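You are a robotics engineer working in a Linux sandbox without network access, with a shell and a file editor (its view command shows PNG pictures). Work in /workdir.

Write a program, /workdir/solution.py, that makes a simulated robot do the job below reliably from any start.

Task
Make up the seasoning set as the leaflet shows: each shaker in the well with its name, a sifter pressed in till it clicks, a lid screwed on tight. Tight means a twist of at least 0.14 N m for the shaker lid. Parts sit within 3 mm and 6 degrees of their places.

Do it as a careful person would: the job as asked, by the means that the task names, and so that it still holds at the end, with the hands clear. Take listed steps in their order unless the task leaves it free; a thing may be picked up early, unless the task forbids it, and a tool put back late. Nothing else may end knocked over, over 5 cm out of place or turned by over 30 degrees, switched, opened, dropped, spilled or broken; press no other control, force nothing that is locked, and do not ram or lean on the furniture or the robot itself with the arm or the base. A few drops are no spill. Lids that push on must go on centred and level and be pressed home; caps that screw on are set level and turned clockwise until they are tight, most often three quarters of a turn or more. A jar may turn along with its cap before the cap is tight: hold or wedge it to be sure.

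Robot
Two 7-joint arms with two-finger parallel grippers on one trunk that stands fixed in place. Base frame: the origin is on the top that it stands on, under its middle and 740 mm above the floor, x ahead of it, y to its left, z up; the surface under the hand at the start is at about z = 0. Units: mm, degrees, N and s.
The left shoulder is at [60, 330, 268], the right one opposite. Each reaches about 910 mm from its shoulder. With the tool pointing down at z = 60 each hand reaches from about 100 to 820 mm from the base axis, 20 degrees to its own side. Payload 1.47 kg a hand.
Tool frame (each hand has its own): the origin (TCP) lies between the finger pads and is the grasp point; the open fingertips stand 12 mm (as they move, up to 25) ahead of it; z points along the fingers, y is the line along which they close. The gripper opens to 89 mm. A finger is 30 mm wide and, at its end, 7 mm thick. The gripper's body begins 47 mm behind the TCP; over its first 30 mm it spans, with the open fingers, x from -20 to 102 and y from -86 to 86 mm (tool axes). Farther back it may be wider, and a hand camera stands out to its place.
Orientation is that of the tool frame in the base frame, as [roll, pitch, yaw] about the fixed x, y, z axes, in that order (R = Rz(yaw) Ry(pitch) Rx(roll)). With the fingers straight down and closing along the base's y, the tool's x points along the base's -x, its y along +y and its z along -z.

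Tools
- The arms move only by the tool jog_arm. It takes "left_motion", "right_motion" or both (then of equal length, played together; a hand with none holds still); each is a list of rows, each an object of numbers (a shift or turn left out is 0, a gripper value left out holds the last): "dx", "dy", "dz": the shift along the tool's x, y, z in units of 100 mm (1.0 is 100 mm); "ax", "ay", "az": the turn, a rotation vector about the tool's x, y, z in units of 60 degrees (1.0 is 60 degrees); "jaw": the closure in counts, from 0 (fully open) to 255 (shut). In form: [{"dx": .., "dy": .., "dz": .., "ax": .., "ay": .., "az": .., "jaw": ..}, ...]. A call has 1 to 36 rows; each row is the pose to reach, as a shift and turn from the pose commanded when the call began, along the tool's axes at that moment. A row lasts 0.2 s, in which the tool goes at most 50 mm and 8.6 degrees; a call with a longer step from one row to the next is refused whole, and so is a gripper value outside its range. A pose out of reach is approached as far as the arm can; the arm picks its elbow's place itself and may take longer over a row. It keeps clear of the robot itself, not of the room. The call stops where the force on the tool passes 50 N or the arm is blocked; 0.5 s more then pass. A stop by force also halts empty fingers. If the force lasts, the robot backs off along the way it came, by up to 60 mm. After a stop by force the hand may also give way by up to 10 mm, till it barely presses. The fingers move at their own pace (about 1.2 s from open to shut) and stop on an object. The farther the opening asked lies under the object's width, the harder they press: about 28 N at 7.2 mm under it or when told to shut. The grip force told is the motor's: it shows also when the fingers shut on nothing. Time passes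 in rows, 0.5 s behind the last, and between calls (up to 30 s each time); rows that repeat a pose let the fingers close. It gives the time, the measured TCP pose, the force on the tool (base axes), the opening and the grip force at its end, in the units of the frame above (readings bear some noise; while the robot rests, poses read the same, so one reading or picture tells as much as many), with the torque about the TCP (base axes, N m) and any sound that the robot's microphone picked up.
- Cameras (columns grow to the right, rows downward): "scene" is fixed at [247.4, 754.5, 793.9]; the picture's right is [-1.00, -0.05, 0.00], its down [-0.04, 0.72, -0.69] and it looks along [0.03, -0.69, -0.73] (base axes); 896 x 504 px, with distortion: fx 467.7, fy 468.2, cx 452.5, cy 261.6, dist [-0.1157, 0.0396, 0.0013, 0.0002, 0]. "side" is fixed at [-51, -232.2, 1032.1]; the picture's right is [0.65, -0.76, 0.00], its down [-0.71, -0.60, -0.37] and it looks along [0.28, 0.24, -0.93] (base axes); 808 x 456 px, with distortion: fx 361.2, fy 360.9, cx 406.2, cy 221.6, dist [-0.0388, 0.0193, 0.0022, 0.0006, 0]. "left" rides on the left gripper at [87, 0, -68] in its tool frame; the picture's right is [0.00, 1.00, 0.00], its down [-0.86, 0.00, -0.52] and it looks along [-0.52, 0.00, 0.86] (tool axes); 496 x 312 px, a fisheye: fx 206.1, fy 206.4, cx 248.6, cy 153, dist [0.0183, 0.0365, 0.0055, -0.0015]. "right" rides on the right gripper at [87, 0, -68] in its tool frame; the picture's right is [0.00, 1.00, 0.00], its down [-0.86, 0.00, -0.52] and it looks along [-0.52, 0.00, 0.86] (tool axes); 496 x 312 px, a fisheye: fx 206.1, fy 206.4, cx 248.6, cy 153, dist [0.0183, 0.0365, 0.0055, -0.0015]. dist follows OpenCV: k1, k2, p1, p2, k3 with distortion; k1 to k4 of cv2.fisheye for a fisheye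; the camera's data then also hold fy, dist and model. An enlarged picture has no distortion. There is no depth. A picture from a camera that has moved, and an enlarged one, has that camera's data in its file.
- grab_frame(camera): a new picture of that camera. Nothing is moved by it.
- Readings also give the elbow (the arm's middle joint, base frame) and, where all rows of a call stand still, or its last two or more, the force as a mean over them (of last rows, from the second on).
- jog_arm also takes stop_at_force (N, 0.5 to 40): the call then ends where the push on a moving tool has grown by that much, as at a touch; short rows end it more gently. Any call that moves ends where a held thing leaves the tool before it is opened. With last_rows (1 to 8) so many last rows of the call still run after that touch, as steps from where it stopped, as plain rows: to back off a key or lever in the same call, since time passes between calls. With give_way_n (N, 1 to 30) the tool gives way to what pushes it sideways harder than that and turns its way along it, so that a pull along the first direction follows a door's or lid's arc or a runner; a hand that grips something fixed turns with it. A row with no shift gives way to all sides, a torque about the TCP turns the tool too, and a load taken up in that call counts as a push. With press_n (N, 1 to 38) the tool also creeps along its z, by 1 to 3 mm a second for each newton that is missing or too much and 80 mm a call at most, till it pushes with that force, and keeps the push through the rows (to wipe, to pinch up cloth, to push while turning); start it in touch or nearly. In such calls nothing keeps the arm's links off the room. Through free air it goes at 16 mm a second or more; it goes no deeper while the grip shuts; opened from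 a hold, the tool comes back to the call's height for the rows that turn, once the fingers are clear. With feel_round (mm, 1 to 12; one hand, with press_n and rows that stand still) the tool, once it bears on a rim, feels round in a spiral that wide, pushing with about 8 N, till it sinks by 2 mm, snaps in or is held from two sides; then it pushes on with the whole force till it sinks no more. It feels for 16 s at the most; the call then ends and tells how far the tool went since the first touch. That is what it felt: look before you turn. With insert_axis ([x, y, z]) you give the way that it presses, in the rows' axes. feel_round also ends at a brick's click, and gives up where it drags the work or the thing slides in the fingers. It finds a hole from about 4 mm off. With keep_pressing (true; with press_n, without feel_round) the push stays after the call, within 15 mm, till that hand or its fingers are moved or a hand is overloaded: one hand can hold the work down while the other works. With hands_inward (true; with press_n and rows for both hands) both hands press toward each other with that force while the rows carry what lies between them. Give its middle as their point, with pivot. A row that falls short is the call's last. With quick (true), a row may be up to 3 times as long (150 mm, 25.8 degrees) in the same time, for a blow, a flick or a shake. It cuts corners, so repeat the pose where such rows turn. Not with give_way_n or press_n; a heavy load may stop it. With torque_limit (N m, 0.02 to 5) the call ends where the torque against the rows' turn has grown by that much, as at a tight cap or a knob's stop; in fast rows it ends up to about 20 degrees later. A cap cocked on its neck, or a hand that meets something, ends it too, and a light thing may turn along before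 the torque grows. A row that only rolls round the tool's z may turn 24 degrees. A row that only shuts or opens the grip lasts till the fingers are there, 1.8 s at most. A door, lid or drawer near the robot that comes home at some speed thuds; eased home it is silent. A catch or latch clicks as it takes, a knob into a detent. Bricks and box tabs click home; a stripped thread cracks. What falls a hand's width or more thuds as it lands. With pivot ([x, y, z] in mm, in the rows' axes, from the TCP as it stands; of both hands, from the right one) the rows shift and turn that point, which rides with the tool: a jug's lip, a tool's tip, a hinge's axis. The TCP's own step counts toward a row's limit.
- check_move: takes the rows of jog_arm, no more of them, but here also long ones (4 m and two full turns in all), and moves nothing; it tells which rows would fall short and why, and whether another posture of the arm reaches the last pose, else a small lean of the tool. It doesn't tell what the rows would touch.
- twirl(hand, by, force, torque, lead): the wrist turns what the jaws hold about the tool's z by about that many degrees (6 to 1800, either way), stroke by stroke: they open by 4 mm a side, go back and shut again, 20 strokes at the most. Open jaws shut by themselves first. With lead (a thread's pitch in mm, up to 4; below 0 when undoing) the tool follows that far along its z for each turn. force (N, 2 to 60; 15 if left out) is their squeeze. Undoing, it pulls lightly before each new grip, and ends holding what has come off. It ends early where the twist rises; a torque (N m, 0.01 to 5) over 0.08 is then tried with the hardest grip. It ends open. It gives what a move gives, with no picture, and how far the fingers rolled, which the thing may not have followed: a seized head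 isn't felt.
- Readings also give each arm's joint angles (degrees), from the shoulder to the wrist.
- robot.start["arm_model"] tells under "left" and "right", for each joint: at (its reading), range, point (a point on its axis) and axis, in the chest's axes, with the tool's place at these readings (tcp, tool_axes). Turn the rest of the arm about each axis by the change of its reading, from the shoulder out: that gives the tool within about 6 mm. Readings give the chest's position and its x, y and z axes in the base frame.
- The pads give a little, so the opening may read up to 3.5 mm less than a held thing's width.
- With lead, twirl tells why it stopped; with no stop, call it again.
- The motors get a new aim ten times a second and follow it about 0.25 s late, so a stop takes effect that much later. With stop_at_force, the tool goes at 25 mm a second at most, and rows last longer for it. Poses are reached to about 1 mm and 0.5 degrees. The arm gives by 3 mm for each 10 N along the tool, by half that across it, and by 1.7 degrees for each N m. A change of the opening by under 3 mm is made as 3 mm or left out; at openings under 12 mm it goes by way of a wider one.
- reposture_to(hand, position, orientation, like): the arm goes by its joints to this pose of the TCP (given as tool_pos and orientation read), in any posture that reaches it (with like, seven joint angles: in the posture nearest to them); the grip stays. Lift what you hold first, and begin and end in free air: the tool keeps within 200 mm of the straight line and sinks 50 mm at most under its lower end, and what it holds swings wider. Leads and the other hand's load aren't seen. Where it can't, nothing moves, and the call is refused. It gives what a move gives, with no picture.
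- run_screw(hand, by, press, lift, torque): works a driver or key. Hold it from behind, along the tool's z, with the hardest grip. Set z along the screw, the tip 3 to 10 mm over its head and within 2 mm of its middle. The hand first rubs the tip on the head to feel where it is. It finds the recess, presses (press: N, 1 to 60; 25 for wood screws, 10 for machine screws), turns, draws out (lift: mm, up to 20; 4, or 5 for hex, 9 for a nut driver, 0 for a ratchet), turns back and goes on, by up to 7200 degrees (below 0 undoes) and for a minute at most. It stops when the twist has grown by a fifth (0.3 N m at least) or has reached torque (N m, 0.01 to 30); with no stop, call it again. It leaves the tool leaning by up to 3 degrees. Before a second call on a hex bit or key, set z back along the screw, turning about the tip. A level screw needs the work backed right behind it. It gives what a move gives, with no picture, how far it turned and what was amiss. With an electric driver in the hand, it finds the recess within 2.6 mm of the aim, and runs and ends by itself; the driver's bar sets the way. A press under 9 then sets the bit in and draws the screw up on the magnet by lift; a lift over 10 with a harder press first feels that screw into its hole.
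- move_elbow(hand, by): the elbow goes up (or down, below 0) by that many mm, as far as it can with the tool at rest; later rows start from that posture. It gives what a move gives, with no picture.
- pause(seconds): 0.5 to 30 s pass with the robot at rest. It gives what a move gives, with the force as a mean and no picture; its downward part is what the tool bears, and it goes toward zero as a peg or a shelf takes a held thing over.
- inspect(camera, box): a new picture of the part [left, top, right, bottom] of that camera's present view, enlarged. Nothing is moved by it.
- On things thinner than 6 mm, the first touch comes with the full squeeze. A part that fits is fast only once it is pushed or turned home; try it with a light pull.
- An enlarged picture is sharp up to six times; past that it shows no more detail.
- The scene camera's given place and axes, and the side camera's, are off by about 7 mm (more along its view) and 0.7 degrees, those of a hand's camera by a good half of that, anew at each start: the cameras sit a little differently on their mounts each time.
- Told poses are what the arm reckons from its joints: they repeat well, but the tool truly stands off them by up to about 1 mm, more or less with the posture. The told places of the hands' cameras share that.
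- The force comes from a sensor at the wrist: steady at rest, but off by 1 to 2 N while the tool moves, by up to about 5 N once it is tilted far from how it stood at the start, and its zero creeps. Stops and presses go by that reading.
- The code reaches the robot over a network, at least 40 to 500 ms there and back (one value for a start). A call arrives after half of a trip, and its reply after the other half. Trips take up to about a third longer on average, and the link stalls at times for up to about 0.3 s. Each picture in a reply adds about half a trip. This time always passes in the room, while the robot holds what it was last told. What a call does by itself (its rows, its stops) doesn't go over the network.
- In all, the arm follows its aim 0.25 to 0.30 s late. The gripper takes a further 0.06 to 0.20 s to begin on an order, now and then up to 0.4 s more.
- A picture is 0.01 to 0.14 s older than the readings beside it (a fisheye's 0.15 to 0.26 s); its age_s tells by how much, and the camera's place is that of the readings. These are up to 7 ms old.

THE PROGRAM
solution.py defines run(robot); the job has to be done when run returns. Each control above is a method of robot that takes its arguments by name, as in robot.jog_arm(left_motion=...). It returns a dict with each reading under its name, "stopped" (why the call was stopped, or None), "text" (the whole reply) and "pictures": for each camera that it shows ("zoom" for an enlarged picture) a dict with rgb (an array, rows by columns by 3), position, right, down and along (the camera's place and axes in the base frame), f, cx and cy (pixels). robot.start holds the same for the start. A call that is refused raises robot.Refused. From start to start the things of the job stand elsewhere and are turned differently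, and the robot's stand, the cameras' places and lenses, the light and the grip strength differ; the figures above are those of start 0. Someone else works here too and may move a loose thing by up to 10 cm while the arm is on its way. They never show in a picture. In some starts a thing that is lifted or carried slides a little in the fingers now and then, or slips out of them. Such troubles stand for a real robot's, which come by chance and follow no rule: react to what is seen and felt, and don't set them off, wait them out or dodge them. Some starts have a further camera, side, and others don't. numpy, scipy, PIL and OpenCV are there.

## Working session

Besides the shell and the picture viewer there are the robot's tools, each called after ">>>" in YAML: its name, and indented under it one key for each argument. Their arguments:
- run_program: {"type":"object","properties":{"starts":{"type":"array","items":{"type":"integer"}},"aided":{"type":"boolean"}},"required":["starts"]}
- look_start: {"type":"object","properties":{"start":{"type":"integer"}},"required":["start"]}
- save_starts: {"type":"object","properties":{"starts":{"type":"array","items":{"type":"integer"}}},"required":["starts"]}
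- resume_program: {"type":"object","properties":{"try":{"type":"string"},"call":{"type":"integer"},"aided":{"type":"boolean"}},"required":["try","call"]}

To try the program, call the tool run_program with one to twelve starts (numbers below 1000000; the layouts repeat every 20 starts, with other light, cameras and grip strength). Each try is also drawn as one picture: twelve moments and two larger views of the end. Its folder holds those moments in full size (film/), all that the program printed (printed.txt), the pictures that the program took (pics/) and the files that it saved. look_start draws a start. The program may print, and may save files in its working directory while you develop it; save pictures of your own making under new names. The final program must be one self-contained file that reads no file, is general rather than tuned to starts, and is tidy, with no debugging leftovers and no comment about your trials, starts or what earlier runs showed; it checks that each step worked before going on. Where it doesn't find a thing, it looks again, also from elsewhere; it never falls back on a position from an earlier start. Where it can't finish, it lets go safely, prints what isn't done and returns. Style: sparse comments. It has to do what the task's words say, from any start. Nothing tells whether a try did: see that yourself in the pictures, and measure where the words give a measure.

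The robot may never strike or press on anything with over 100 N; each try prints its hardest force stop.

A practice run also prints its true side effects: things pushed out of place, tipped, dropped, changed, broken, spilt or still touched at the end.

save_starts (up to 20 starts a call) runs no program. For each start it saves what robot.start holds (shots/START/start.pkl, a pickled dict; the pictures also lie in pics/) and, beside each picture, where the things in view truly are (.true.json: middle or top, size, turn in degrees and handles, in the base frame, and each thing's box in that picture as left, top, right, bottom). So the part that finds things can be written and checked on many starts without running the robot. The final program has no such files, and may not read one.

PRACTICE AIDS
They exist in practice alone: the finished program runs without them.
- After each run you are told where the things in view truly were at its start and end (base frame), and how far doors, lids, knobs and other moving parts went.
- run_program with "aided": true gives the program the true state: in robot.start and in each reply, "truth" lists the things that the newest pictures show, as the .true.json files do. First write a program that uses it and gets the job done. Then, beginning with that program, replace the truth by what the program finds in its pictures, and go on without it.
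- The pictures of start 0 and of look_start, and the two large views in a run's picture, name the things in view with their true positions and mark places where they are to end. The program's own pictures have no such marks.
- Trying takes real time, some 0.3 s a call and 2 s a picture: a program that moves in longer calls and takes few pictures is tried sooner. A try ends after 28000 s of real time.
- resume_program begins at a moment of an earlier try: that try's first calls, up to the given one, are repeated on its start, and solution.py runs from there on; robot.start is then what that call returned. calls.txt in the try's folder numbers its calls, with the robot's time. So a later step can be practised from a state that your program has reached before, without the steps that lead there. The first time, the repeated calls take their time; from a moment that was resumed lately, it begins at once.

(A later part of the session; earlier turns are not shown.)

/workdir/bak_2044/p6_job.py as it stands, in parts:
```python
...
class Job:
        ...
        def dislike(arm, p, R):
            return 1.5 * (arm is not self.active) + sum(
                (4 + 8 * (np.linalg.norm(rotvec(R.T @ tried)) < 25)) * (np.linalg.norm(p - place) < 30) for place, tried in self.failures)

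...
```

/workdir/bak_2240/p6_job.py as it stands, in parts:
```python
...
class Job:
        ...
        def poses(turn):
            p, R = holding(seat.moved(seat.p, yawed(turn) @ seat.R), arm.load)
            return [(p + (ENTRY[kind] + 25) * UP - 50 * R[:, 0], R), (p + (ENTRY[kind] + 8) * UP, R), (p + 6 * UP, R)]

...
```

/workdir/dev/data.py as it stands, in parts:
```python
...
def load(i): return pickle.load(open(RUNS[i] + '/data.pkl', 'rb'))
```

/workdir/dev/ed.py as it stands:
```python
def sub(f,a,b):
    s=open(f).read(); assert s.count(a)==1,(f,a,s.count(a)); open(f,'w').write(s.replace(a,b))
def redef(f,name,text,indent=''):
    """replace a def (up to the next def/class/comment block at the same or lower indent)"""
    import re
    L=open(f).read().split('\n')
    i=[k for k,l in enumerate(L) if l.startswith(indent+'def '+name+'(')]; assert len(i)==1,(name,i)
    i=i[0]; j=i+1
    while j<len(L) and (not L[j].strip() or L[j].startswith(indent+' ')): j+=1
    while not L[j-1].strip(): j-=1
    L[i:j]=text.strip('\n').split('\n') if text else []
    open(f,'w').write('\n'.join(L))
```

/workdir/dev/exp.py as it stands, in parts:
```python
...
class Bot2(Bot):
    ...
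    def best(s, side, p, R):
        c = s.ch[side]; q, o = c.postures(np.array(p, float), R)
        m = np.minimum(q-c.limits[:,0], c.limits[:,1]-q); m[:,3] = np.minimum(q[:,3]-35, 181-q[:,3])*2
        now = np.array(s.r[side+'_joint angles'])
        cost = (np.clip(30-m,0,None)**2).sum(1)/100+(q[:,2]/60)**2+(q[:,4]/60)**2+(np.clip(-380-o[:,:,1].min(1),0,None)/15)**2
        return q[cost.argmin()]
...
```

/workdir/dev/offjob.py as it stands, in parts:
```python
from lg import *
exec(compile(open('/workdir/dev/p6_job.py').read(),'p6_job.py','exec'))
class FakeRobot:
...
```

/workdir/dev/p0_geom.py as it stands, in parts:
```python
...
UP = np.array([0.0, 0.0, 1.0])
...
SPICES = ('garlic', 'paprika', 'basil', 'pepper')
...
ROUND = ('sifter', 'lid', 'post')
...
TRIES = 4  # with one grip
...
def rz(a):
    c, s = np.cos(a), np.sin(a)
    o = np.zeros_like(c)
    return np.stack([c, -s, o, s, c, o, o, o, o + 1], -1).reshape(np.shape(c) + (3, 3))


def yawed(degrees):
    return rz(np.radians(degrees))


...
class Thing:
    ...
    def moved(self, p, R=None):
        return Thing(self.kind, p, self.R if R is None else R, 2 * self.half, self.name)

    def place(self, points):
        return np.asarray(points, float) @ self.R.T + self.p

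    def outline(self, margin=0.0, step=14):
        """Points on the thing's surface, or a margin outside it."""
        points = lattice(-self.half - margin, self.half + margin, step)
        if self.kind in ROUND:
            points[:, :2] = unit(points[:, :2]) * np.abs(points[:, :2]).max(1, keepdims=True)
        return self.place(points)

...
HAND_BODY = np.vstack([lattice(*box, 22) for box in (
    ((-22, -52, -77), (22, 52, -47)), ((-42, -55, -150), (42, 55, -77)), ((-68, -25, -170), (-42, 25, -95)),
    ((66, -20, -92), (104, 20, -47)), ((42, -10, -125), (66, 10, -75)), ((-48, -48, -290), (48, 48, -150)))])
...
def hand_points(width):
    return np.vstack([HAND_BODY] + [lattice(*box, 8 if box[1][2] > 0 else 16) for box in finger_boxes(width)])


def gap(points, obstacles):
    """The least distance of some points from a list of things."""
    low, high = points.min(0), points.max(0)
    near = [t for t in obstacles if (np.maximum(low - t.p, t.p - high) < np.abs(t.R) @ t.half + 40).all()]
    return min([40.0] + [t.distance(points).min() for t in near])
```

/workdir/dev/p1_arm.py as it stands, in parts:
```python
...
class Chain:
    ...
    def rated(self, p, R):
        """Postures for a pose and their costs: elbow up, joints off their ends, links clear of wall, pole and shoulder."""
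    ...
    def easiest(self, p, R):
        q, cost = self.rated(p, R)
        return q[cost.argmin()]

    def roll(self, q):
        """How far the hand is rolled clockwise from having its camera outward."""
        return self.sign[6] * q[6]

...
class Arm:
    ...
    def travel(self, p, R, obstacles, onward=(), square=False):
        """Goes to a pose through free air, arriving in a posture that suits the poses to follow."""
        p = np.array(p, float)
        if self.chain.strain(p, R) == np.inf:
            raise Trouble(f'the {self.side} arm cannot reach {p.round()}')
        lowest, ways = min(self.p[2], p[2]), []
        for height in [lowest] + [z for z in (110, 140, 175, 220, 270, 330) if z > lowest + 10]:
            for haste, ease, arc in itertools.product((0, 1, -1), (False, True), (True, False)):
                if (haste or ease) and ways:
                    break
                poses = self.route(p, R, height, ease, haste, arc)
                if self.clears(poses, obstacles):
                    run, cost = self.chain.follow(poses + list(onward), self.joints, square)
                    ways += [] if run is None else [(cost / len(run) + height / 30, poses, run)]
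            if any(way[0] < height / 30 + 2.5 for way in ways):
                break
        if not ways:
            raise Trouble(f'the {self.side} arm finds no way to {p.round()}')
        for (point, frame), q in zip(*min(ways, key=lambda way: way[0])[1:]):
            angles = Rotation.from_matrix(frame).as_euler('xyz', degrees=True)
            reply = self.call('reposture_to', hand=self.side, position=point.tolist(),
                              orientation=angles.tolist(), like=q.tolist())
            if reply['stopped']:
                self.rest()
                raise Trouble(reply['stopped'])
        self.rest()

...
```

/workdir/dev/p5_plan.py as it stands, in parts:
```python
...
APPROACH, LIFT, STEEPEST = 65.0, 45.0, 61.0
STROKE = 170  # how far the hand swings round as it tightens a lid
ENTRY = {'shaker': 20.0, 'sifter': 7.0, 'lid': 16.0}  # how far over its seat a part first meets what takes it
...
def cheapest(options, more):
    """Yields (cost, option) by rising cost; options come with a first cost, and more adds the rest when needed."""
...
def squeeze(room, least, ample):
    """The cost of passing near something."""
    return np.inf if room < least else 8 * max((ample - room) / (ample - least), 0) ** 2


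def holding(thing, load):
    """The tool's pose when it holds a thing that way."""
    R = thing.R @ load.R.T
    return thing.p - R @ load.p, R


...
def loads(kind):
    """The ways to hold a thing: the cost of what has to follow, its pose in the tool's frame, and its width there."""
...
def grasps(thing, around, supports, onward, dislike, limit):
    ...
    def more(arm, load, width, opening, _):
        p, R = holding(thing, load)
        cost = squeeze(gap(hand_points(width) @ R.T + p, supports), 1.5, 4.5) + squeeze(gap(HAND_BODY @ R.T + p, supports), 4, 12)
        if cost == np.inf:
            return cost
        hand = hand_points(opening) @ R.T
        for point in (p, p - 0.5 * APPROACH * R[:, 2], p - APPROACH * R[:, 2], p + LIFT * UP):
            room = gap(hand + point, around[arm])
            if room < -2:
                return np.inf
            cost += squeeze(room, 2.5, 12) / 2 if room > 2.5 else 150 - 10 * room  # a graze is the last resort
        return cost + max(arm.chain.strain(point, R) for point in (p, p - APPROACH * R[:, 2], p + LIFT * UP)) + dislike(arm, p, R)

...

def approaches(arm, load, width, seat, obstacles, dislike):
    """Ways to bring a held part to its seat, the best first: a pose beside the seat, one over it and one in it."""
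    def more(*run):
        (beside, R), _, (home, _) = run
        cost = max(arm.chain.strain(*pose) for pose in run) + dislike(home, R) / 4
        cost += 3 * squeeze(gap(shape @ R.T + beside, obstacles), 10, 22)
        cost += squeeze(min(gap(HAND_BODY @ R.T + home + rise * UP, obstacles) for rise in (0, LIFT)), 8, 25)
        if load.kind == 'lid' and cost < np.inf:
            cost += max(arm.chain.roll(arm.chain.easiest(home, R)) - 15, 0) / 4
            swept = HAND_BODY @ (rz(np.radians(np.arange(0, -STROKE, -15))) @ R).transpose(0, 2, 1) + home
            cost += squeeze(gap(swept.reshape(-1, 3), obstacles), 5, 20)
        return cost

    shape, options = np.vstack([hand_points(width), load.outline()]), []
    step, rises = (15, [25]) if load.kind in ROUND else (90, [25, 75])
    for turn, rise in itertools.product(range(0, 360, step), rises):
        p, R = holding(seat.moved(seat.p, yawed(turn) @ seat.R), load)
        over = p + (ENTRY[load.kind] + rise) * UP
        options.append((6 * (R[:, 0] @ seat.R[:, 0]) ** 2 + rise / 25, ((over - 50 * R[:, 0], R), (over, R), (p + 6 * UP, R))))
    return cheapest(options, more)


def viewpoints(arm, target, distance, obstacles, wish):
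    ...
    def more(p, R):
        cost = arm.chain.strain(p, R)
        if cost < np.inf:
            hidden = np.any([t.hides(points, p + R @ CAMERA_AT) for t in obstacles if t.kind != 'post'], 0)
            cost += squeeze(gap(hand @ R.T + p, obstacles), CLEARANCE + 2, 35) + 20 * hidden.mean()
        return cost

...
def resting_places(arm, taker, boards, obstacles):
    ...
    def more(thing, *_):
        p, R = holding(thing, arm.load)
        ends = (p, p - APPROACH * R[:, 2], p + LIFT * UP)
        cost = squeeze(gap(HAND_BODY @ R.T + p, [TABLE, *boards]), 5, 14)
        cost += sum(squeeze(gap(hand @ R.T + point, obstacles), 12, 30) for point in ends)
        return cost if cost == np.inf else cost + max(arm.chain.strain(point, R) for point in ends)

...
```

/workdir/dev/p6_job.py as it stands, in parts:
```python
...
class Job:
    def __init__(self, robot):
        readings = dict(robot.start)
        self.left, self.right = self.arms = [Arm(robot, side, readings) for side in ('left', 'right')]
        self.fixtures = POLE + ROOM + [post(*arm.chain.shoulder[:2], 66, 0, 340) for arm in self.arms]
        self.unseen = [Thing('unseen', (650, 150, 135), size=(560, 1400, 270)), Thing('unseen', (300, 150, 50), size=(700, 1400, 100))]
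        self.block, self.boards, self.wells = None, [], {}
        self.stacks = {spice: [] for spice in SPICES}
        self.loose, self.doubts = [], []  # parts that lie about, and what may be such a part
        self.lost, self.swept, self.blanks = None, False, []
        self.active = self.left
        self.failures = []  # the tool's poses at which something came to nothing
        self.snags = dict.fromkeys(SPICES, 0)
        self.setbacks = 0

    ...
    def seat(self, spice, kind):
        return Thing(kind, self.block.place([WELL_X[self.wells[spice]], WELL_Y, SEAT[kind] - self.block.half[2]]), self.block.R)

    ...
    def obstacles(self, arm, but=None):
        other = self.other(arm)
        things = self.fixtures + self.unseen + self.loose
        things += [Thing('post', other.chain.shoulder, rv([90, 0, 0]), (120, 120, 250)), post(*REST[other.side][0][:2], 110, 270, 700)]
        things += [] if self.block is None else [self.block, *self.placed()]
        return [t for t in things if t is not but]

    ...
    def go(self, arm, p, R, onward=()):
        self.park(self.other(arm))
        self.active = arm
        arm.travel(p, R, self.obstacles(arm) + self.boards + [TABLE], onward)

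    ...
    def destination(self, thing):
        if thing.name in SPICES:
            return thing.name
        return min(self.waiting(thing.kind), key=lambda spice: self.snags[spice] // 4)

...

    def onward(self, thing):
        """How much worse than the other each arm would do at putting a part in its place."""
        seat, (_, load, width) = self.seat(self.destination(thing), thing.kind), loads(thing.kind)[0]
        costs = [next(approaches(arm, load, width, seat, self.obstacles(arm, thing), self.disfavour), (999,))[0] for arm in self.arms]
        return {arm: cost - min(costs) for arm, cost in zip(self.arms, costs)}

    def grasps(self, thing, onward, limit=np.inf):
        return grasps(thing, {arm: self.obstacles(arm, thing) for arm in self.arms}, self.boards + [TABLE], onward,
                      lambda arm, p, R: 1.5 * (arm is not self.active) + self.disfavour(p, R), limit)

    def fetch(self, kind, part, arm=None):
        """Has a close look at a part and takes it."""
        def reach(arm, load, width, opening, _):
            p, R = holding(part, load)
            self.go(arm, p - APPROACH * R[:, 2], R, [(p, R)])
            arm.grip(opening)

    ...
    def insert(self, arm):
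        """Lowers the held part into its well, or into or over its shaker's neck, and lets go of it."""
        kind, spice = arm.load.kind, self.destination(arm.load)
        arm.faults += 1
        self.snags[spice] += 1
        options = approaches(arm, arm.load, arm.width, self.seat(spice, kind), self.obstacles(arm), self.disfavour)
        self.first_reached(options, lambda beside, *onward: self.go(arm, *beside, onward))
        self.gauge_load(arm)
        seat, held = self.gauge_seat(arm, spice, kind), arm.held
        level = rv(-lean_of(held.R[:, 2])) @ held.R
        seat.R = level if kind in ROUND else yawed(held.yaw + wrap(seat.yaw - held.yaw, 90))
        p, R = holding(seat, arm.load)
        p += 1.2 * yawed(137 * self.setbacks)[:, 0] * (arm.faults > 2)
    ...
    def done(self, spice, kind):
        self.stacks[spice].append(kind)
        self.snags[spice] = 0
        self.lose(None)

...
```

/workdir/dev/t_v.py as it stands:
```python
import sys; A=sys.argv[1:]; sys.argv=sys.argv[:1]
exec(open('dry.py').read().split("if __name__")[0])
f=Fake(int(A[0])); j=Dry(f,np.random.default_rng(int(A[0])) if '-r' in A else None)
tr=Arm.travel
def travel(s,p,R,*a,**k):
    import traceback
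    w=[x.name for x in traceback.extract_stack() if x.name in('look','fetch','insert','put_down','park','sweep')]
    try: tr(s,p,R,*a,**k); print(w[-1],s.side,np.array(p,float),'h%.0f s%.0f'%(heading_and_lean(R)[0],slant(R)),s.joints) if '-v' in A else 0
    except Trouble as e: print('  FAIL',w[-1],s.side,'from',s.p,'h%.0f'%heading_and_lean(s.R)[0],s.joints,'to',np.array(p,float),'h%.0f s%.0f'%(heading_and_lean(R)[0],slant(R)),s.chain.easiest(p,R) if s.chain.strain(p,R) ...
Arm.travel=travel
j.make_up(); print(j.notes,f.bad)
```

```bash
cd /workdir/dev; cat a.txt; pkill -f dry.py; (timeout 200 python3 -u t_v.py 19 > b.txt 2>&1 &); timeout 200 python3 -u t_v.py 8 -v | cut -c1-200 | tail -n +20 | head -120; cat b.txt | cut -c1-200 | head -30
```

```text
look right [212. 206. 260.] h150 s20 [ 60.  14.   7.  97.  20.  68. -90.]
look right [221. 276. 167.] h120 s20 [ 69.  25.   2.  99.  20.  45. -62.]
look right [214. 151. 163.] h105 s0 [ 79.  11.  -7. 115.   2.  54. -34.]
park right [ 440. -300.  300.] h20 s0 [  3. -19.   2. 124.   1.  75. -16.]
look left [195. 579. 162.] h15 s0 [-50. -34. -12. 158.  -8.  55. -40.]
look left [166. 596. 162.] h105 s0 [-66. -33.  -2. 158.  -2.  55.  38.]
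fetch left [172. 573. 133.] h106 s0 [-63. -34.  -2. 164.  -2.  50.  42.]
insert left [187.  88. 113.] h3 s0 [ 60. -29.   3. 165.   2.  45.  64.]
look left [282. 431. 162.] h-15 s0 [-19. -44.  -5. 164.  -4.  60. -36.]
look left [265. 460. 162.] h75 s0 [-33. -44.   1. 165.   1.  60.  42.]
fetch left [259. 437. 133.] h-95 s0 [ -16.  -48.  -13.  170.  -12.   57. -114.]
insert left [283. 168. 113.] h-177 s0 [  38.  -29.   -2.  164.   -1.   44. -140.]
look left [265. 522. 162.] h0 s0 [-41. -34.  -2. 159.  -1.  55. -42.]
look left [241. 546. 162.] h90 s0 [-54. -34.   3. 159.   2.  55.  38.]
fetch left [241. 522. 133.] h-4 s0 [-46. -35.  -1. 165.  -1.  50. -50.]
  FAIL insert left from [241. 522. 113.] h-4 [-42. -32.  -5. 166.  -4.  46. -48.] to [279. 243. 113.] h-177 s0 [  34.  -41.  -15.  171.  -13.   50. -146.]
  FAIL insert left from [241. 522. 113.] h-4 [-42. -32.  -5. 166.  -4.  46. -48.] to [279. 243. 163.] h-177 s0 [  35.  -48.  -13.  165.  -11.   62. -146.]
  FAIL insert left from [241. 522. 113.] h-4 [-42. -32.  -5. 166.  -4.  46. -48.] to [179. 237. 163.] h3 s0 [ 37. -78.   1. 176.   1.  82.  40.]
  FAIL insert left from [241. 522. 113.] h-4 [-42. -32.  -5. 166.  -4.  46. -48.] to [232. 190. 163.] h93 s0 [ 39. -51.   0. 168.   0.  64. 132.]
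the left arm finds no way to [232. 190. 163.]
    at paprika [241. 522.  46.] tilt 0
  FAIL insert left from [241. 522. 113.] h-4 [-42. -32.  -5. 166.  -4.  46. -48.] to [279. 243. 113.] h-177 s0 [  34.  -41.  -15.  171.  -13.   50. -146.]
  FAIL insert left from [241. 522. 113.] h-4 [-42. -32.  -5. 166.  -4.  46. -48.] to [279. 243. 163.] h-177 s0 [  35.  -48.  -13.  165.  -11.   62. -146.]
  FAIL insert left from [241. 522. 113.] h-4 [-42. -32.  -5. 166.  -4.  46. -48.] to [179. 237. 163.] h3 s0 [ 37. -78.   1. 176.   1.  82.  40.]
  FAIL insert left from [241. 522. 113.] h-4 [-42. -32.  -5. 166.  -4.  46. -48.] to [232. 190. 163.] h93 s0 [ 39. -51.   0. 168.   0.  64. 132.]
the left arm finds no way to [232. 190. 163.]
    at paprika [241. 522.  46.] tilt 0
  FAIL insert left from [241. 522. 113.] h-4 [-42. -32.  -5. 166.  -4.  46. -48.] to [279. 243. 113.] h-177 s0 [  34.  -41.  -15.  171.  -13.   50. -146.]
  FAIL insert left from [241. 522. 113.] h-4 [-42. -32.  -5. 166.  -4.  46. -48.] to [279. 243. 163.] h-177 s0 [  35.  -48.  -13.  165.  -11.   62. -146.]
  FAIL insert left from [241. 522. 113.] h-4 [-42. -32.  -5. 166.  -4.  46. -48.] to [179. 237. 163.] h3 s0 [ 37. -78.   1. 176.   1.  82.  40.]
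  FAIL insert left from [241. 522. 113.] h-4 [-42. -32.  -5. 166.  -4.  46. -48.] to [232. 190. 163.] h93 s0 [ 39. -51.   0. 168.   0.  64. 132.]
the left arm finds no way to [232. 190. 163.]
    at paprika [241. 522.  46.] tilt 0
  FAIL insert left from [241. 522. 113.] h-4 [-42. -32.  -5. 166.  -4.  46. -48.] to [279. 243. 113.] h-177 s0 [  34.  -41.  -15.  171.  -13.   50. -146.]
  FAIL insert left from [241. 522. 113.] h-4 [-42. -32.  -5. 166.  -4.  46. -48.] to [279. 243. 163.] h-177 s0 [  35.  -48.  -13.  165.  -11.   62. -146.]
  FAIL insert left from [241. 522. 113.] h-4 [-42. -32.  -5. 166.  -4.  46. -48.] to [179. 237. 163.] h3 s0 [ 37. -78.   1. 176.   1.  82.  40.]
  FAIL insert left from [241. 522. 113.] h-4 [-42. -32.  -5. 166.  -4.  46. -48.] to [232. 190. 163.] h93 s0 [ 39. -51.   0. 168.   0.  64. 132.]
the left arm finds no way to [232. 190. 163.]
    at paprika [241. 522.  46.] tilt 0
put_down left [230. 540. 113.] h0 s0 [-49. -30.  -2. 165.  -1.  45. -50.]
look left [213. 557. 162.] h135 s0 [-58. -36.   2. 160.   1.  56.  78.]
look left [247. 557. 162.] h45 s0 [-48. -31.  -3. 157.  -2.  54.  -4.]
fetch left [230. 540. 133.] h0 s0 [-49. -33.  -2. 164.  -1.  50. -50.]
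  FAIL insert left from [230. 540. 113.] h-0 [-46. -30.  -6. 165.  -4.  45. -48.] to [279. 243. 113.] h-177 s0 [  34.  -41.  -15.  171.  -13.   50. -146.]
  FAIL insert left from [230. 540. 113.] h-0 [-46. -30.  -6. 165.  -4.  45. -48.] to [279. 243. 163.] h-177 s0 [  35.  -48.  -13.  165.  -11.   62. -146.]
  FAIL insert left from [230. 540. 113.] h-0 [-46. -30.  -6. 165.  -4.  45. -48.] to [179. 237. 163.] h3 s0 [ 37. -78.   1. 176.   1.  82.  40.]
  FAIL insert left from [230. 540. 113.] h-0 [-46. -30.  -6. 165.  -4.  45. -48.] to [232. 190. 163.] h93 s0 [ 39. -51.   0. 168.   0.  64. 132.]
the left arm finds no way to [232. 190. 163.]
    at paprika [230. 540.  46.] tilt 0
  FAIL insert left from [230. 540. 113.] h-0 [-46. -30.  -6. 165.  -4.  45. -48.] to [279. 243. 113.] h-177 s0 [  34.  -41.  -15.  171.  -13.   50. -146.]
  FAIL insert left from [230. 540. 113.] h-0 [-46. -30.  -6. 165.  -4.  45. -48.] to [279. 243. 163.] h-177 s0 [  35.  -48.  -13.  165.  -11.   62. -146.]
  FAIL insert left from [230. 540. 113.] h-0 [-46. -30.  -6. 165.  -4.  45. -48.] to [179. 237. 163.] h3 s0 [ 37. -78.   1. 176.   1.  82.  40.]
  FAIL insert left from [230. 540. 113.] h-0 [-46. -30.  -6. 165.  -4.  45. -48.] to [232. 190. 163.] h93 s0 [ 39. -51.   0. 168.   0.  64. 132.]
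the left arm finds no way to [232. 190. 163.]
    at paprika [230. 540.  46.] tilt 0
  FAIL insert left from [230. 540. 113.] h-0 [-46. -30.  -6. 165.  -4.  45. -48.] to [279. 243. 113.] h-177 s0 [  34.  -41.  -15.  171.  -13.   50. -146.]
  FAIL insert left from [230. 540. 113.] h-0 [-46. -30.  -6. 165.  -4.  45. -48.] to [279. 243. 163.] h-177 s0 [  35.  -48.  -13.  165.  -11.   62. -146.]
  FAIL insert left from [230. 540. 113.] h-0 [-46. -30.  -6. 165.  -4.  45. -48.] to [179. 237. 163.] h3 s0 [ 37. -78.   1. 176.   1.  82.  40.]
  FAIL insert left from [230. 540. 113.] h-0 [-46. -30.  -6. 165.  -4.  45. -48.] to [232. 190. 163.] h93 s0 [ 39. -51.   0. 168.   0.  64. 132.]
the left arm finds no way to [232. 190. 163.]
    at paprika [230. 540.  46.] tilt 0
  FAIL insert left from [230. 540. 113.] h-0 [-46. -30.  -6. 165.  -4.  45. -48.] to [279. 243. 113.] h-177 s0 [  34.  -41.  -15.  171.  -13.   50. -146.]
  FAIL insert left from [230. 540. 113.] h-0 [-46. -30.  -6. 165.  -4.  45. -48.] to [279. 243. 163.] h-177 s0 [  35.  -48.  -13.  165.  -11.   62. -146.]
  FAIL insert left from [230. 540. 113.] h-0 [-46. -30.  -6. 165.  -4.  45. -48.] to [179. 237. 163.] h3 s0 [ 37. -78.   1. 176.   1.  82.  40.]
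  FAIL insert left from [230. 540. 113.] h-0 [-46. -30.  -6. 165.  -4.  45. -48.] to [232. 190. 163.] h93 s0 [ 39. -51.   0. 168.   0.  64. 132.]
the left arm finds no way to [232. 190. 163.]
    at paprika [230. 540.  46.] tilt 0
put_down left [230. 540. 113.] h0 s0 [-49. -30.  -2. 165.  -1.  45. -50.]
look left [247. 523. 162.] h-45 s0 [-44. -37.  -1. 161.  -1.  57. -90.]
look left [247. 557. 162.] h45 s0 [-55. -31.   5. 157.   3.  54.  -8.]
fetch left [230. 540. 133.] h0 s0 [-53. -33.   2. 164.   1.  50. -52.]
  FAIL insert left from [230. 540. 113.] h-0 [-56. -30.   6. 165.   4.  45. -54.] to [279. 243. 113.] h-177 s0 [  34.  -41.  -15.  171.  -13.   50. -146.]
  FAIL insert left from [230. 540. 113.] h-0 [-56. -30.   6. 165.   4.  45. -54.] to [279. 243. 163.] h-177 s0 [  35.  -48.  -13.  165.  -11.   62. -146.]
  FAIL insert left from [230. 540. 113.] h-0 [-56. -30.   6. 165.   4.  45. -54.] to [179. 237. 163.] h3 s0 [ 37. -78.   1. 176.   1.  82.  40.]
  FAIL insert left from [230. 540. 113.] h-0 [-56. -30.   6. 165.   4.  45. -54.] to [232. 190. 163.] h93 s0 [ 39. -51.   0. 168.   0.  64. 132.]
the left arm finds no way to [232. 190. 163.]
    at paprika [230. 540.  46.] tilt 0
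  FAIL insert left from [230. 540. 113.] h-0 [-56. -30.   6. 165.   4.  45. -54.] to [279. 243. 113.] h-177 s0 [  34.  -41.  -15.  171.  -13.   50. -146.]
  FAIL insert left from [230. 540. 113.] h-0 [-56. -30.   6. 165.   4.  45. -54.] to [279. 243. 163.] h-177 s0 [  35.  -48.  -13.  165.  -11.   62. -146.]
  FAIL insert left from [230. 540. 113.] h-0 [-56. -30.   6. 165.   4.  45. -54.] to [179. 237. 163.] h3 s0 [ 37. -78.   1. 176.   1.  82.  40.]
  FAIL insert left from [230. 540. 113.] h-0 [-56. -30.   6. 165.   4.  45. -54.] to [232. 190. 163.] h93 s0 [ 39. -51.   0. 168.   0.  64. 132.]
the left arm finds no way to [232. 190. 163.]
    at paprika [230. 540.  46.] tilt 0
  FAIL insert left from [230. 540. 113.] h-0 [-56. -30.   6. 165.   4.  45. -54.] to [279. 243. 113.] h-177 s0 [  34.  -41.  -15.  171.  -13.   50. -146.]
  FAIL insert left from [230. 540. 113.] h-0 [-56. -30.   6. 165.   4.  45. -54.] to [279. 243. 163.] h-177 s0 [  35.  -48.  -13.  165.  -11.   62. -146.]
  FAIL insert left from [230. 540. 113.] h-0 [-56. -30.   6. 165.   4.  45. -54.] to [179. 237. 163.] h3 s0 [ 37. -78.   1. 176.   1.  82.  40.]
  FAIL insert left from [230. 540. 113.] h-0 [-56. -30.   6. 165.   4.  45. -54.] to [232. 190. 163.] h93 s0 [ 39. -51.   0. 168.   0.  64. 132.]
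the left arm finds no way to [232. 190. 163.]
    at paprika [230. 540.  46.] tilt 0
  FAIL insert left from [230. 540. 113.] h-0 [-56. -30.   6. 165.   4.  45. -54.] to [279. 243. 113.] h-177 s0 [  34.  -41.  -15.  171.  -13.   50. -146.]
  FAIL insert left from [230. 540. 113.] h-0 [-56. -30.   6. 165.   4.  45. -54.] to [279. 243. 163.] h-177 s0 [  35.  -48.  -13.  165.  -11.   62. -146.]
  FAIL insert left from [230. 540. 113.] h-0 [-56. -30.   6. 165.   4.  45. -54.] to [179. 237. 163.] h3 s0 [ 37. -78.   1. 176.   1.  82.  40.]
  FAIL insert left from [230. 540. 113.] h-0 [-56. -30.   6. 165.   4.  45. -54.] to [232. 190. 163.] h93 s0 [ 39. -51.   0. 168.   0.  64. 132.]
the left arm finds no way to [232. 190. 163.]
    at paprika [230. 540.  46.] tilt 0
put_down left [230. 540. 113.] h0 s0 [-53. -30.   2. 165.   1.  45. -52.]
look left [247. 557. 162.] h45 s0 [-55. -31.   5. 157.   3.  54.  -8.]
look left [247. 523. 162.] h-45 s0 [-44. -37.  -1. 161.  -1.  57. -90.]
fetch left [230. 540. 133.] h0 s0 [-53. -33.   2. 164.   1.  50. -52.]
  FAIL insert left from [230. 540. 113.] h-0 [-56. -30.   6. 165.   4.  45. -54.] to [279. 243. 113.] h-177 s0 [  34.  -41.  -15.  171.  -13.   50. -146.]
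  FAIL insert left from [230. 540. 113.] h-0 [-56. -30.   6. 165.   4.  45. -54.] to [279. 243. 163.] h-177 s0 [  35.  -48.  -13.  165.  -11.   62. -146.]
  FAIL insert left from [230. 540. 113.] h-0 [-56. -30.   6. 165.   4.  45. -54.] to [179. 237. 163.] h3 s0 [ 37. -78.   1. 176.   1.  82.  40.]
  FAIL insert left from [230. 540. 113.] h-0 [-56. -30.   6. 165.   4.  45. -54.] to [232. 190. 163.] h93 s0 [ 39. -51.   0. 168.   0.  64. 132.]
the left arm finds no way to [232. 190. 163.]
    at paprika [230. 540.  46.] tilt 0
  FAIL insert left from [230. 540. 113.] h-0 [-56. -30.   6. 165.   4.  45. -54.] to [279. 243. 113.] h-177 s0 [  34.  -41.  -15.  171.  -13.   50. -146.]
  FAIL insert left from [230. 540. 113.] h-0 [-56. -30.   6. 165.   4.  45. -54.] to [279. 243. 163.] h-177 s0 [  35.  -48.  -13.  165.  -11.   62. -146.]
  FAIL insert left from [230. 540. 113.] h-0 [-56. -30.   6. 165.   4.  45. -54.] to [179. 237. 163.] h3 s0 [ 37. -78.   1. 176.   1.  82.  40.]
  FAIL insert left from [230. 540. 113.] h-0 [-56. -30.   6. 165.   4.  45. -54.] to [232. 190. 163.] h93 s0 [ 39. -51.   0. 168.   0.  64. 132.]
the left arm finds no way to [232. 190. 163.]
    at paprika [230. 540.  46.] tilt 0
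  FAIL insert left from [230. 540. 113.] h-0 [-56. -30.   6. 165.   4.  45. -54.] to [279. 243. 113.] h-177 s0 [  34.  -41.  -15.  171.  -13.   50. -146.]
  FAIL insert left from [230. 540. 113.] h-0 [-56. -30.   6. 165.   4.  45. -54.] to [279. 243. 163.] h-177 s0 [  35.  -48.  -13.  165.  -11.   62. -146.]
  FAIL insert left from [230. 540. 113.] h-0 [-56. -30.   6. 165.   4.  45. -54.] to [179. 237. 163.] h3 s0 [ 37. -78.   1. 176.   1.  82.  40.]
  FAIL insert left from [230. 540. 113.] h-0 [-56. -30.   6. 165.   4.  45. -54.] to [232. 190. 163.] h93 s0 [ 39. -51.   0. 168.   0.  64. 132.]
the left arm finds no way to [232. 190. 163.]
    at paprika [230. 540.  46.] tilt 0
  FAIL insert left from [230. 540. 113.] h-0 [-56. -30.   6. 165.   4.  45. -54.] to [279. 243. 113.] h-177 s0 [  34.  -41.  -15.  171.  -13.   50. -146.]
  FAIL insert left from [230. 540. 113.] h-0 [-56. -30.   6. 165.   4.  45. -54.] to [279. 243. 163.] h-177 s0 [  35.  -48.  -13.  165.  -11.   62. -146.]
  FAIL insert left from [230. 540. 113.] h-0 [-56. -30.   6. 165.   4.  45. -54.] to [179. 237. 163.] h3 s0 [ 37. -78.   1. 176.   1.  82.  40.]
  FAIL fetch left from [161. 524. 162.] h105 [-66. -52.   3. 168.   3.  64.  40.] to [167. 501. 133.] h-86 s0 [ -58.  -55.    0.  174.    0.   61. -144.]
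  FAIL fetch left from [161. 524. 162.] h105 [-66. -52.   3. 168.   3.  64.  40.] to [167. 501. 133.] h-176 s0 [-58. -55.   0. 174.   0.  61. 126.]
  FAIL fetch left from [161. 524. 162.] h105 [-66. -52.   3. 168.   3.  64.  40.] to [167. 501. 133.] h94 s0 [-58. -55.   0. 174.   0.  61.  36.]
  FAIL fetch left from [161. 524. 162.] h105 [-66. -52.   3. 168.   3.  64.  40.] to [167. 501. 133.] h4 s0 [-58. -55.   0. 174.   0.  61. -54.]
  FAIL fetch left from [161. 524. 162.] h105 [-66. -52.   3. 168.   3.  64.  40.] to [167. 501. 133.] h-176 s0 [-58. -55.   0. 174.   0.  61. 126.]
['l pepper@[167. 501.] t0>[305. 105.] t0', 'l paprika@[227. 555.] t0>[305.  90.] t0', 'l garlic@[357. 506.] t90>[320. 165.] t0', 'l sifter@[266.   1.] t42>[305.  30.] t0', 'r lid@[  75. -215.] t0>[170
```

```bash
cd /workdir/dev; python3 - <<'E'
exec(open('ed.py').read())
redef('p1_arm.py','strain','''
    def strain(self, *poses):
        """How hard it is for the arm to go through some poses that lie close together."""
        q, spent = self.rated(*poses[0])
        for pose in poses[1:]:
            q, spent, _ = self.step(q, spent, *pose)
        crossing = max(-poses[0][0][1] * np.sign(self.shoulder[1]) - 130, 0) / 25
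        return min(spent, default=np.inf) / len(poses) + crossing
''','    ')
redef('p1_arm.py','follow','''
    def step(self, before, spent, p, R):
        """The postures for a pose that can follow some others, their costs so far, and which one each follows best."""
        q, cost = self.rated(p, R) if len(before) else (before, spent)
        if not len(q):
            return q, cost, None
        change = q[:, None] - before
        total = spent + (change ** 2) @ [0.3, 1, 0.3, 1, 1, 1, 0.2] / 40 ** 2 + ((change[..., 0] + change[..., 2]) / 40) ** 2
        slope = np.sin(np.radians(np.maximum(np.abs(q[:, None, 1]), np.abs(before[:, 1]))))
        swing = np.abs(change[..., [0, 2]]).max(-1) * slope
        total[(swing > 35) | (np.abs(change[..., [1, 3, 4, 5]]).max(-1) > 60)] = np.inf
        ok = np.isfinite(total).any(1)
        return q[ok], (cost + total.min(1))[ok], total.argmin(1)[ok]

    def follow(self, poses, start, square):
        """The cheapest run of postures through some poses, and its cost.

        With square, it ends with the shoulder's bulges pointing sideways, out of the other arm's way."""
        layers = [(np.array([start]), np.zeros(1), None)]
        for pose in poses:
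            layers.append(self.step(*layers[-1][:2], *pose))
        q, spent, _ = layers[-1]
        if not len(q):
            return None, np.inf
        spent = spent + square * (q[:, 0] / 10) ** 2
        index, run = spent.argmin(), []
        for q, _, came in layers[:0:-1]:
            run.append(q[index])
            index = came[index]
        return run[::-1], spent.min()
''','    ')
sub('p1_arm.py','if self.chain.strain(p, R) == np.inf:','if self.chain.strain((p, R), *onward) == np.inf:')
sub('p5_plan.py','''        return cost + max(arm.chain.strain(point, R) for point in (p, p - APPROACH * R[:, 2], p + LIFT * UP)) + dislike(arm, p, R)''',
'''        return cost + arm.chain.strain((p - APPROACH * R[:, 2], R), (p, R), (p + LIFT * UP, R)) + dislike(arm, p, R)''')
redef('p5_plan.py','approaches','''
def approaches(arm, load, width, seat, obstacles, dislike):
    """Ways to bring a held part to its seat, the best first: a pose beside the seat, one over it and one in it."""
    def more(*run):
        (beside, R), _, (home, _) = run
        cost = 3 * squeeze(gap(shape @ R.T + beside, obstacles), 10, 22) + dislike(home, R) / 4
        cost += squeeze(min(gap(HAND_BODY @ R.T + home + rise * UP, obstacles) for rise in (0, LIFT)), 8, 25)
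        cost += arm.chain.strain(*run) if cost < np.inf else 0
        if load.kind == 'lid' and cost < np.inf:
            swept = HAND_BODY @ (rz(np.radians(np.arange(0, -STROKE, -15))) @ R).transpose(0, 2, 1) + home
            cost += squeeze(gap(swept.reshape(-1, 3), obstacles), 5, 20)
            cost += max(arm.chain.roll(arm.chain.easiest(home, R)) - 15, 0) / 4
        return cost

    shape, options = np.vstack([hand_points(width), load.outline()]), []
    step, rises = (15, [25]) if load.kind in ROUND else (90, [25, 75])
    for turn, rise in itertools.product(range(0, 360, step), rises):
        p, R = holding(seat.moved(seat.p, yawed(turn) @ seat.R), load)
        over = p + (ENTRY[load.kind] + rise) * UP
        options.append((6 * (R[:, 0] @ seat.R[:, 0]) ** 2 + rise / 25, ((over - 50 * R[:, 0], R), (over, R), (p + 6 * UP, R))))
    return cheapest(options, more)
''')
sub('p5_plan.py','cost = arm.chain.strain(p, R)','cost = arm.chain.strain((p, R))')
sub('p5_plan.py','''        ends = (p, p - APPROACH * R[:, 2], p + LIFT * UP)''','''        ends = (p + LIFT * UP, p, p - APPROACH * R[:, 2])''')
sub('p5_plan.py','cost + max(arm.chain.strain(point, R) for point in ends)','cost + arm.chain.strain(*[(point, R) for point in ends])')
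sub('p6_job.py','self.go(arm, p - APPROACH * R[:, 2], R, [(p, R)])','self.go(arm, p - APPROACH * R[:, 2], R, [(p, R), (p + LIFT * UP, R)])')
sub('p6_job.py','self.snags = dict.fromkeys(SPICES, 0)','self.snags = {spice: [] for spice in SPICES}  # the arm of each failed try at a well')
sub('p6_job.py','key=lambda spice: self.snags[spice] // 4)','key=lambda spice: len(self.snags[spice]) // TRIES)')
sub('p6_job.py','self.snags[spice] += 1','self.snags[spice].append(arm)')
sub('p6_job.py','self.snags[spice] = 0','self.snags[spice].clear()')
redef('p6_job.py','onward','''
    def onward(self, thing):
        """How much worse than the other each arm would do at putting a part in its place."""
        def cost(arm):
            options = approaches(arm, load, width, self.seat(spice, thing.kind), self.obstacles(arm, thing), self.disfavour)
            return next(options, (999,))[0] + 3 * self.snags[spice].count(arm)

        spice, (_, load, width) = self.destination(thing), loads(thing.kind)[0]
        costs = {arm: cost(arm) for arm in self.arms}
        return {arm: costs[arm] - min(costs.values()) for arm in self.arms}
''','    ')
E
sed -i 's/s.chain.strain(p,R)<99/s.chain.strain((p,R))<99/' t_v.py
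(timeout 250 python3 -u t_v.py 19 > b.txt 2>&1 &); timeout 250 python3 -u t_v.py 8 -v | cut -c1-200 | tail -n +20 | head -70; cat b.txt | cut -c1-400 | head -30
```

```text
look right [212. 206. 260.] h150 s20 [ 60.  14.   7.  97.  20.  68. -90.]
look right [221. 276. 167.] h120 s20 [ 69.  25.   2.  99.  20.  45. -62.]
look right [214. 151. 163.] h105 s0 [ 79.  11.  -7. 115.   2.  54. -34.]
park right [ 440. -300.  300.] h20 s0 [  3. -19.   2. 124.   1.  75. -16.]
look left [195. 579. 162.] h15 s0 [-50. -34. -12. 158.  -8.  55. -40.]
look left [166. 596. 162.] h105 s0 [-66. -33.  -2. 158.  -2.  55.  38.]
fetch left [172. 573. 133.] h106 s0 [-63. -34.  -2. 164.  -2.  50.  42.]
insert left [287.  93. 113.] h-177 s0 [  48.  -17.   -2.  155.   -1.   42. -130.]
look left [282. 431. 162.] h-15 s0 [-22. -44.  -2. 164.  -2.  60. -38.]
look left [265. 460. 162.] h75 s0 [-33. -44.   1. 165.   1.  60.  42.]
fetch left [259. 437. 133.] h-95 s0 [ -19.  -47.  -11.  171.   -9.   56. -116.]
insert left [283. 168. 113.] h-177 s0 [  38.  -29.   -2.  164.   -1.   44. -140.]
look left [265. 522. 162.] h0 s0 [-41. -34.  -2. 159.  -1.  55. -42.]
look left [241. 546. 162.] h90 s0 [-54. -34.   3. 159.   2.  55.  38.]
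fetch left [241. 522. 133.] h-4 s0 [-46. -35.  -1. 165.  -1.  50. -50.]
  FAIL insert left from [241. 522. 113.] h-4 [-42. -32.  -5. 166.  -4.  46. -48.] to [279. 243. 113.] h-177 s0 [  34.  -41.  -15.  171.  -13.   50. -146.]
the left arm finds no way to [279. 243. 113.]
    at paprika [241. 522.  46.] tilt 0
  FAIL insert left from [241. 522. 113.] h-4 [-42. -32.  -5. 166.  -4.  46. -48.] to [279. 243. 113.] h-177 s0 [  34.  -41.  -15.  171.  -13.   50. -146.]
the left arm finds no way to [279. 243. 113.]
    at paprika [241. 522.  46.] tilt 0
  FAIL insert left from [241. 522. 113.] h-4 [-42. -32.  -5. 166.  -4.  46. -48.] to [279. 243. 113.] h-177 s0 [  34.  -41.  -15.  171.  -13.   50. -146.]
the left arm finds no way to [279. 243. 113.]
    at paprika [241. 522.  46.] tilt 0
  FAIL insert left from [241. 522. 113.] h-4 [-42. -32.  -5. 166.  -4.  46. -48.] to [279. 243. 113.] h-177 s0 [  34.  -41.  -15.  171.  -13.   50. -146.]
the left arm finds no way to [279. 243. 113.]
    at paprika [241. 522.  46.] tilt 0
put_down left [395. -30. 103.] h0 s0 [ 43.  14.   4. 122.  -1.  44.  48.]
park left [330. 560. 300.] h30 s0 [ -1. -29. -31. 128. -15.  78.   4.]
look right [378. -13. 152.] h135 s0 [ 43.   2.   2. 128.  -0.  50. -90.]
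look right [378. -47. 152.] h-135 s0 [-47. -29.  83. 131.  35.  58. 150.]
fetch right [395. -30. 123.] h0 s0 [ 18.   5.  24. 130.  -3.  45.  44.]
insert right [279. 243. 113.] h-177 s0 [  69.   34.   -0.   89.    0.   57. -114.]
park right [ 440. -300.  300.] h20 s0 [  3. -19.   2. 124.   1.  75. -16.]
look left [305. 571. 162.] h135 s0 [-34. -20. -10. 148.  -4.  52.  94.]
look left [339. 571. 162.] h45 s0 [-26. -15. -15. 143.  -5.  51.   8.]
fetch left [322. 554. 133.] h-58 s0 [-32. -16.  -8. 150.  -3.  46. -96.]
put_down left [395. -30. 103.] h0 s0 [ 43.  14.   4. 122.  -1.  44.  48.]
park left [330. 560. 300.] h30 s0 [ -1. -29. -31. 128. -15.  78.   4.]
look right [378. -13. 152.] h135 s0 [ 43.   2.   2. 128.  -0.  50. -90.]
look right [378. -47. 152.] h-135 s0 [-47. -29.  83. 131.  35.  58. 150.]
fetch right [395. -30. 123.] h0 s0 [ 18.   5.  24. 130.  -3.  45.  44.]
insert right [228. 265. 163.] h93 s0 [ 73.  32.   2.  84.  -1.  64. -18.]
look right [208. -98. 132.] h135 s0 [  15.  -42.   44.  161.   33.   57. -104.]
look right [242. -98. 132.] h45 s0 [ 17. -32.  36. 158.  24.  51. -12.]
fetch right [ 225. -115.  105.] h90 s0 [ 17. -35.  40. 164.  30.  48. -60.]
insert right [252. 273. 136.] h123 s0 [ 71.  37.   2.  81.  -1.  63. -50.]
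park right [ 440. -300.  300.] h20 s0 [  3. -19.   2. 124.   1.  75. -16.]
look left [ 176. -109.  132.] h15 s0 [ 77.   4.  -2. 129.   0.  47.  90.]
look left [147. -92. 132.] h105 s0 [  -8.   28.   91.  132.  -36.   55. -150.]
fetch left [ 153. -115.  105.] h-60 s0 [ 53.   8.  25. 130.  -5.  43.  22.]
insert left [279. 243. 136.] h-177 s0 [  34.  -45.  -14.  169.  -12.   56. -146.]
look left [176. -37. 132.] h15 s0 [ 63.  -8.   9. 143.   2.  45.  86.]
look left [159. -66. 132.] h-75 s0 [ 62.  -4.  14. 138.   1.  46.  -0.]
fetch left [153. -43. 105.] h60 s0 [ 76.  -5.  -0. 145.  -0.  40. 136.]
insert left [283. 168. 136.] h-177 s0 [  38.  -32.   -2.  162.   -1.   50. -140.]
look left [ 214. -163.  132.] h15 s0 [ 79.  15.  -7. 114.   2.  50.  86.]
look left [ 187. -153.  133.] h-75 s20 [ 81.   3.  -6. 138.   0.  19.  -0.]
fetch left [ 191. -169.  105.] h-77 s0 [ 76.  18.  -1. 116.   0.  46.  -2.]
insert left [287.  93. 136.] h-177 s0 [  54.  -20.   -7.  153.   -3.   47. -128.]
park left [330. 560. 300.] h30 s0 [ -1. -29. -31. 128. -15.  78.   4.]
look right [ 338. -182.  132.] h105 s0 [ 21. -22.   8. 156.   4.  46. -80.]
look right [ 367. -199.  132.] h15 s0 [ 11. -18.  12. 152.   5.  46.   4.]
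fetch right [ 373. -205.   95.] h-6 s20 [  3.   2.  15. 137.   7.  60.  20.]
insert right [252. 273. 140.] h123 s0 [ 71.  37.   2.  80.  -1.  63. -50.]
look right [263.  15. 133.] h150 s0 [ 64.  -5.  -5. 140.  -1.  46. -90.]
look right [296.  24. 133.] h60 s0 [ 33.  -1.  23. 135.   0.  46.  -4.]
fetch right [284.  37.  93.] h-69 s24 [ 60.  19.   4. 114. -13.  69. 140.]
insert right [266. 207. 140.] h138 s0 [ 61.  25.   9.  99.  -5.  57. -66.]
look right [ 199. -244.  133.] h150 s20 [  11.  -50.    2.  171.   15.   75. -144.]
  FAIL fetch left from [161. 524. 162.] h105 [-66. -52.   3. 168.   3.  64.  40.] to [167. 501. 133.] h-176 s0 [-58. -55.   0. 174.   0.  61. 126.]
  FAIL fetch left from [161. 524. 162.] h105 [-66. -52.   3. 168.   3.  64.  40.] to [167. 501. 133.] h-86 s0 [ -58.  -55.    0.  174.    0.   61. -144.]
  FAIL fetch left from [161. 524. 162.] h105 [-66. -52.   3. 168.   3.  64.  40.] to [167. 501. 133.] h94 s0 [-58. -55.   0. 174.   0.  61.  36.]
  FAIL fetch left from [161. 524. 162.] h105 [-66. -52.   3. 168.   3.  64.  40.] to [167. 501. 133.] h4 s0 [-58. -55.   0. 174.   0.  61. -54.]
  FAIL fetch left from [161. 524. 162.] h105 [-66. -52.   3. 168.   3.  64.  40.] to [167. 501. 133.] h-86 s0 [ -58.  -55.    0.  174.    0.   61. -144.]
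['l pepper@[167. 501.] t0>[320. 180.] t0', 'l paprika@[227. 555.] t0>[305.  90.] t0', 'l garlic@[357. 506.] t90>[320. 165.] t0', 'l sifter@[266.   1.] t42>[305.  30.] t0', 'r lid@[  75. -215.] t0>[185. -45.] t0'] []
```

```bash
cd /workdir/dev; (timeout 560 python3 -u dry.py 3 2 4 5 6 7 9 > a.txt 2>&1 &); timeout 560 python3 -u dry.py 10 11 12 13 14 15 17 > b.txt 2>&1; cat a.txt b.txt | cut -c1-500
```

```text
3 hops 205 cpu 33 parts 0 left | regrasps 1 l pepper@[255. 356.] t0>[365. 360.] t0 BAD [('right', array([324.,  -8., 114.]), 64)]
2 hops 197 cpu 27 parts 0 left | regrasps 0  BAD [('left', array([320.,  53.,  65.]), 37), ('left', array([320.,  53.,  65.]), 37), ('right', array([ 389., -200.,   46.]), 64)]
4 hops 209 cpu 38 parts 0 left | regrasps 2 r lid@[ 434. -120.] t25>[ 395. -150.] t0; r lid@[ 197. -297.] t16>[ 320. -180.] t0 BAD [('right', array([310.,  -7., 101.]), 40), ('right', array([310.,  -7., 101.]), 40)]
5 hops 198 cpu 34 parts 0 left | regrasps 1 r sifter@[ 114. -216.] t0>[170. -45.] t0  
6 hops 223 cpu 60 parts 0 left | regrasps 4 l paprika@[202. 472.] t0>[320. 480.] t0; l pepper@[224. 384.] t0>[320. 480.] t0; r lid@[ 230. -282.] t24>[ 335. -210.] t0; r lid@[ 109. -228.] t0>[ 260. -105.] t0 BAD [('left', array([288.,  32.,  65.]), 71), ('left', array([288.,  32.,  65.]), 71), ('right', array([ 339., -218.,   47.]), 77)]
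7 hops 230 cpu 65 parts 0 left | regrasps 4 l garlic@[314. 575.] t90>[305. 555.] t0; r sifter@[  53. -179.] t0>[ 260. -105.] t0; r lid@[ 244. -282.] t25>[ 350. -240.] t0; r lid@[ 172. -271.] t21>[ 290. -120.] t0 BAD [('left', array([310., 574.,  32.]), 57), ('left', array([310., 574.,  32.]), 57)]
10 hops 207 cpu 33 parts 0 left | regrasps 1 r lid@[ 181. -221.] t0>[ 275. -120.] t0 BAD [('right', array([ 293., -110.,   91.]), 59), ('right', array([ 386., -242.,   41.]), 64)]
11 hops 243 cpu 64 parts 0 left | regrasps 6 l paprika@[247. 532.] t90>[260. 555.] t90; l paprika@[260. 555.] t90>[260. 555.] t90; l paprika@[260. 555.] t90>[260. 555.] t0; r lid@[ 398. -334.] t22>[ 395. -285.] t0; r lid@[ 274. -336.] t20>[ 365. -285.] t0; r lid@[ 183. -321.] t0>[ 350. -255.] t0 BAD [('left', array([309., -16., 130.]), 55), ('right', array([ 399., -340.,   43.]), 41)]
12 hops 241 cpu 31 parts 0 left | regrasps 4 l paprika@[472. 244.] t74>[350. 300.] t90; l paprika@[350. 300.] t90>[365. 300.] t0; r sifter@[ 346. -149.] t44>[185. -60.] t0; r lid@[ 188. -308.] t0>[ 350. -240.] t0 BAD [('left', array([332.,  16., 113.]), 43), ('right', array([ 414., -334.,   45.]), 65)]
13 hops 237 cpu 48 parts 0 left | regrasps 4 l garlic@[417. 511.] t90>[410. 525.] t0; l paprika@[203. 575.] t90>[260. 555.] t0; l sifter@[80. 10.] t0>[200. -90.] t0; r lid@[ 169. -241.] t0>[ 290. -135.] t0  
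14 hops 209 cpu 28 parts 0 left | regrasps 1 r lid@[ 420. -330.] t21>[ 395. -285.] t0 BAD [('left', array([328.,  69.,  65.]), 36), ('left', array([328.,  69.,  65.]), 36), ('right', array([ 434., -209.,   84.]), 35)]
15 hops 232 cpu 43 parts 0 left | regrasps 4 l pepper@[249. 528.] t90>[260. 555.] t0; l garlic@[429. 268.] t90>[410. 300.] t90; l garlic@[410. 300.] t90>[395. 330.] t0; r lid@[ 199. -311.] t16>[ 365. -285.] t0 BAD [('left', array([317.,  52.,  65.]), 53), ('left', array([317.,  52.,  65.]), 53), ('left', array([410., 300.,  41.]), 52)]
17 hops 234 cpu 49 parts 0 left | regrasps 5 l pepper@[221. 400.] t0>[275. 540.] t0; l garlic@[394. 486.] t54>[305. 510.] t0; l basil@[345. 337.] t90>[290. 525.] t90; l basil@[290. 525.] t90>[290. 525.] t0; r sifter@[ 112. -189.] t0>[200. -60.] t0 BAD [('left', array([290., 531.,  48.]), 37)]
```

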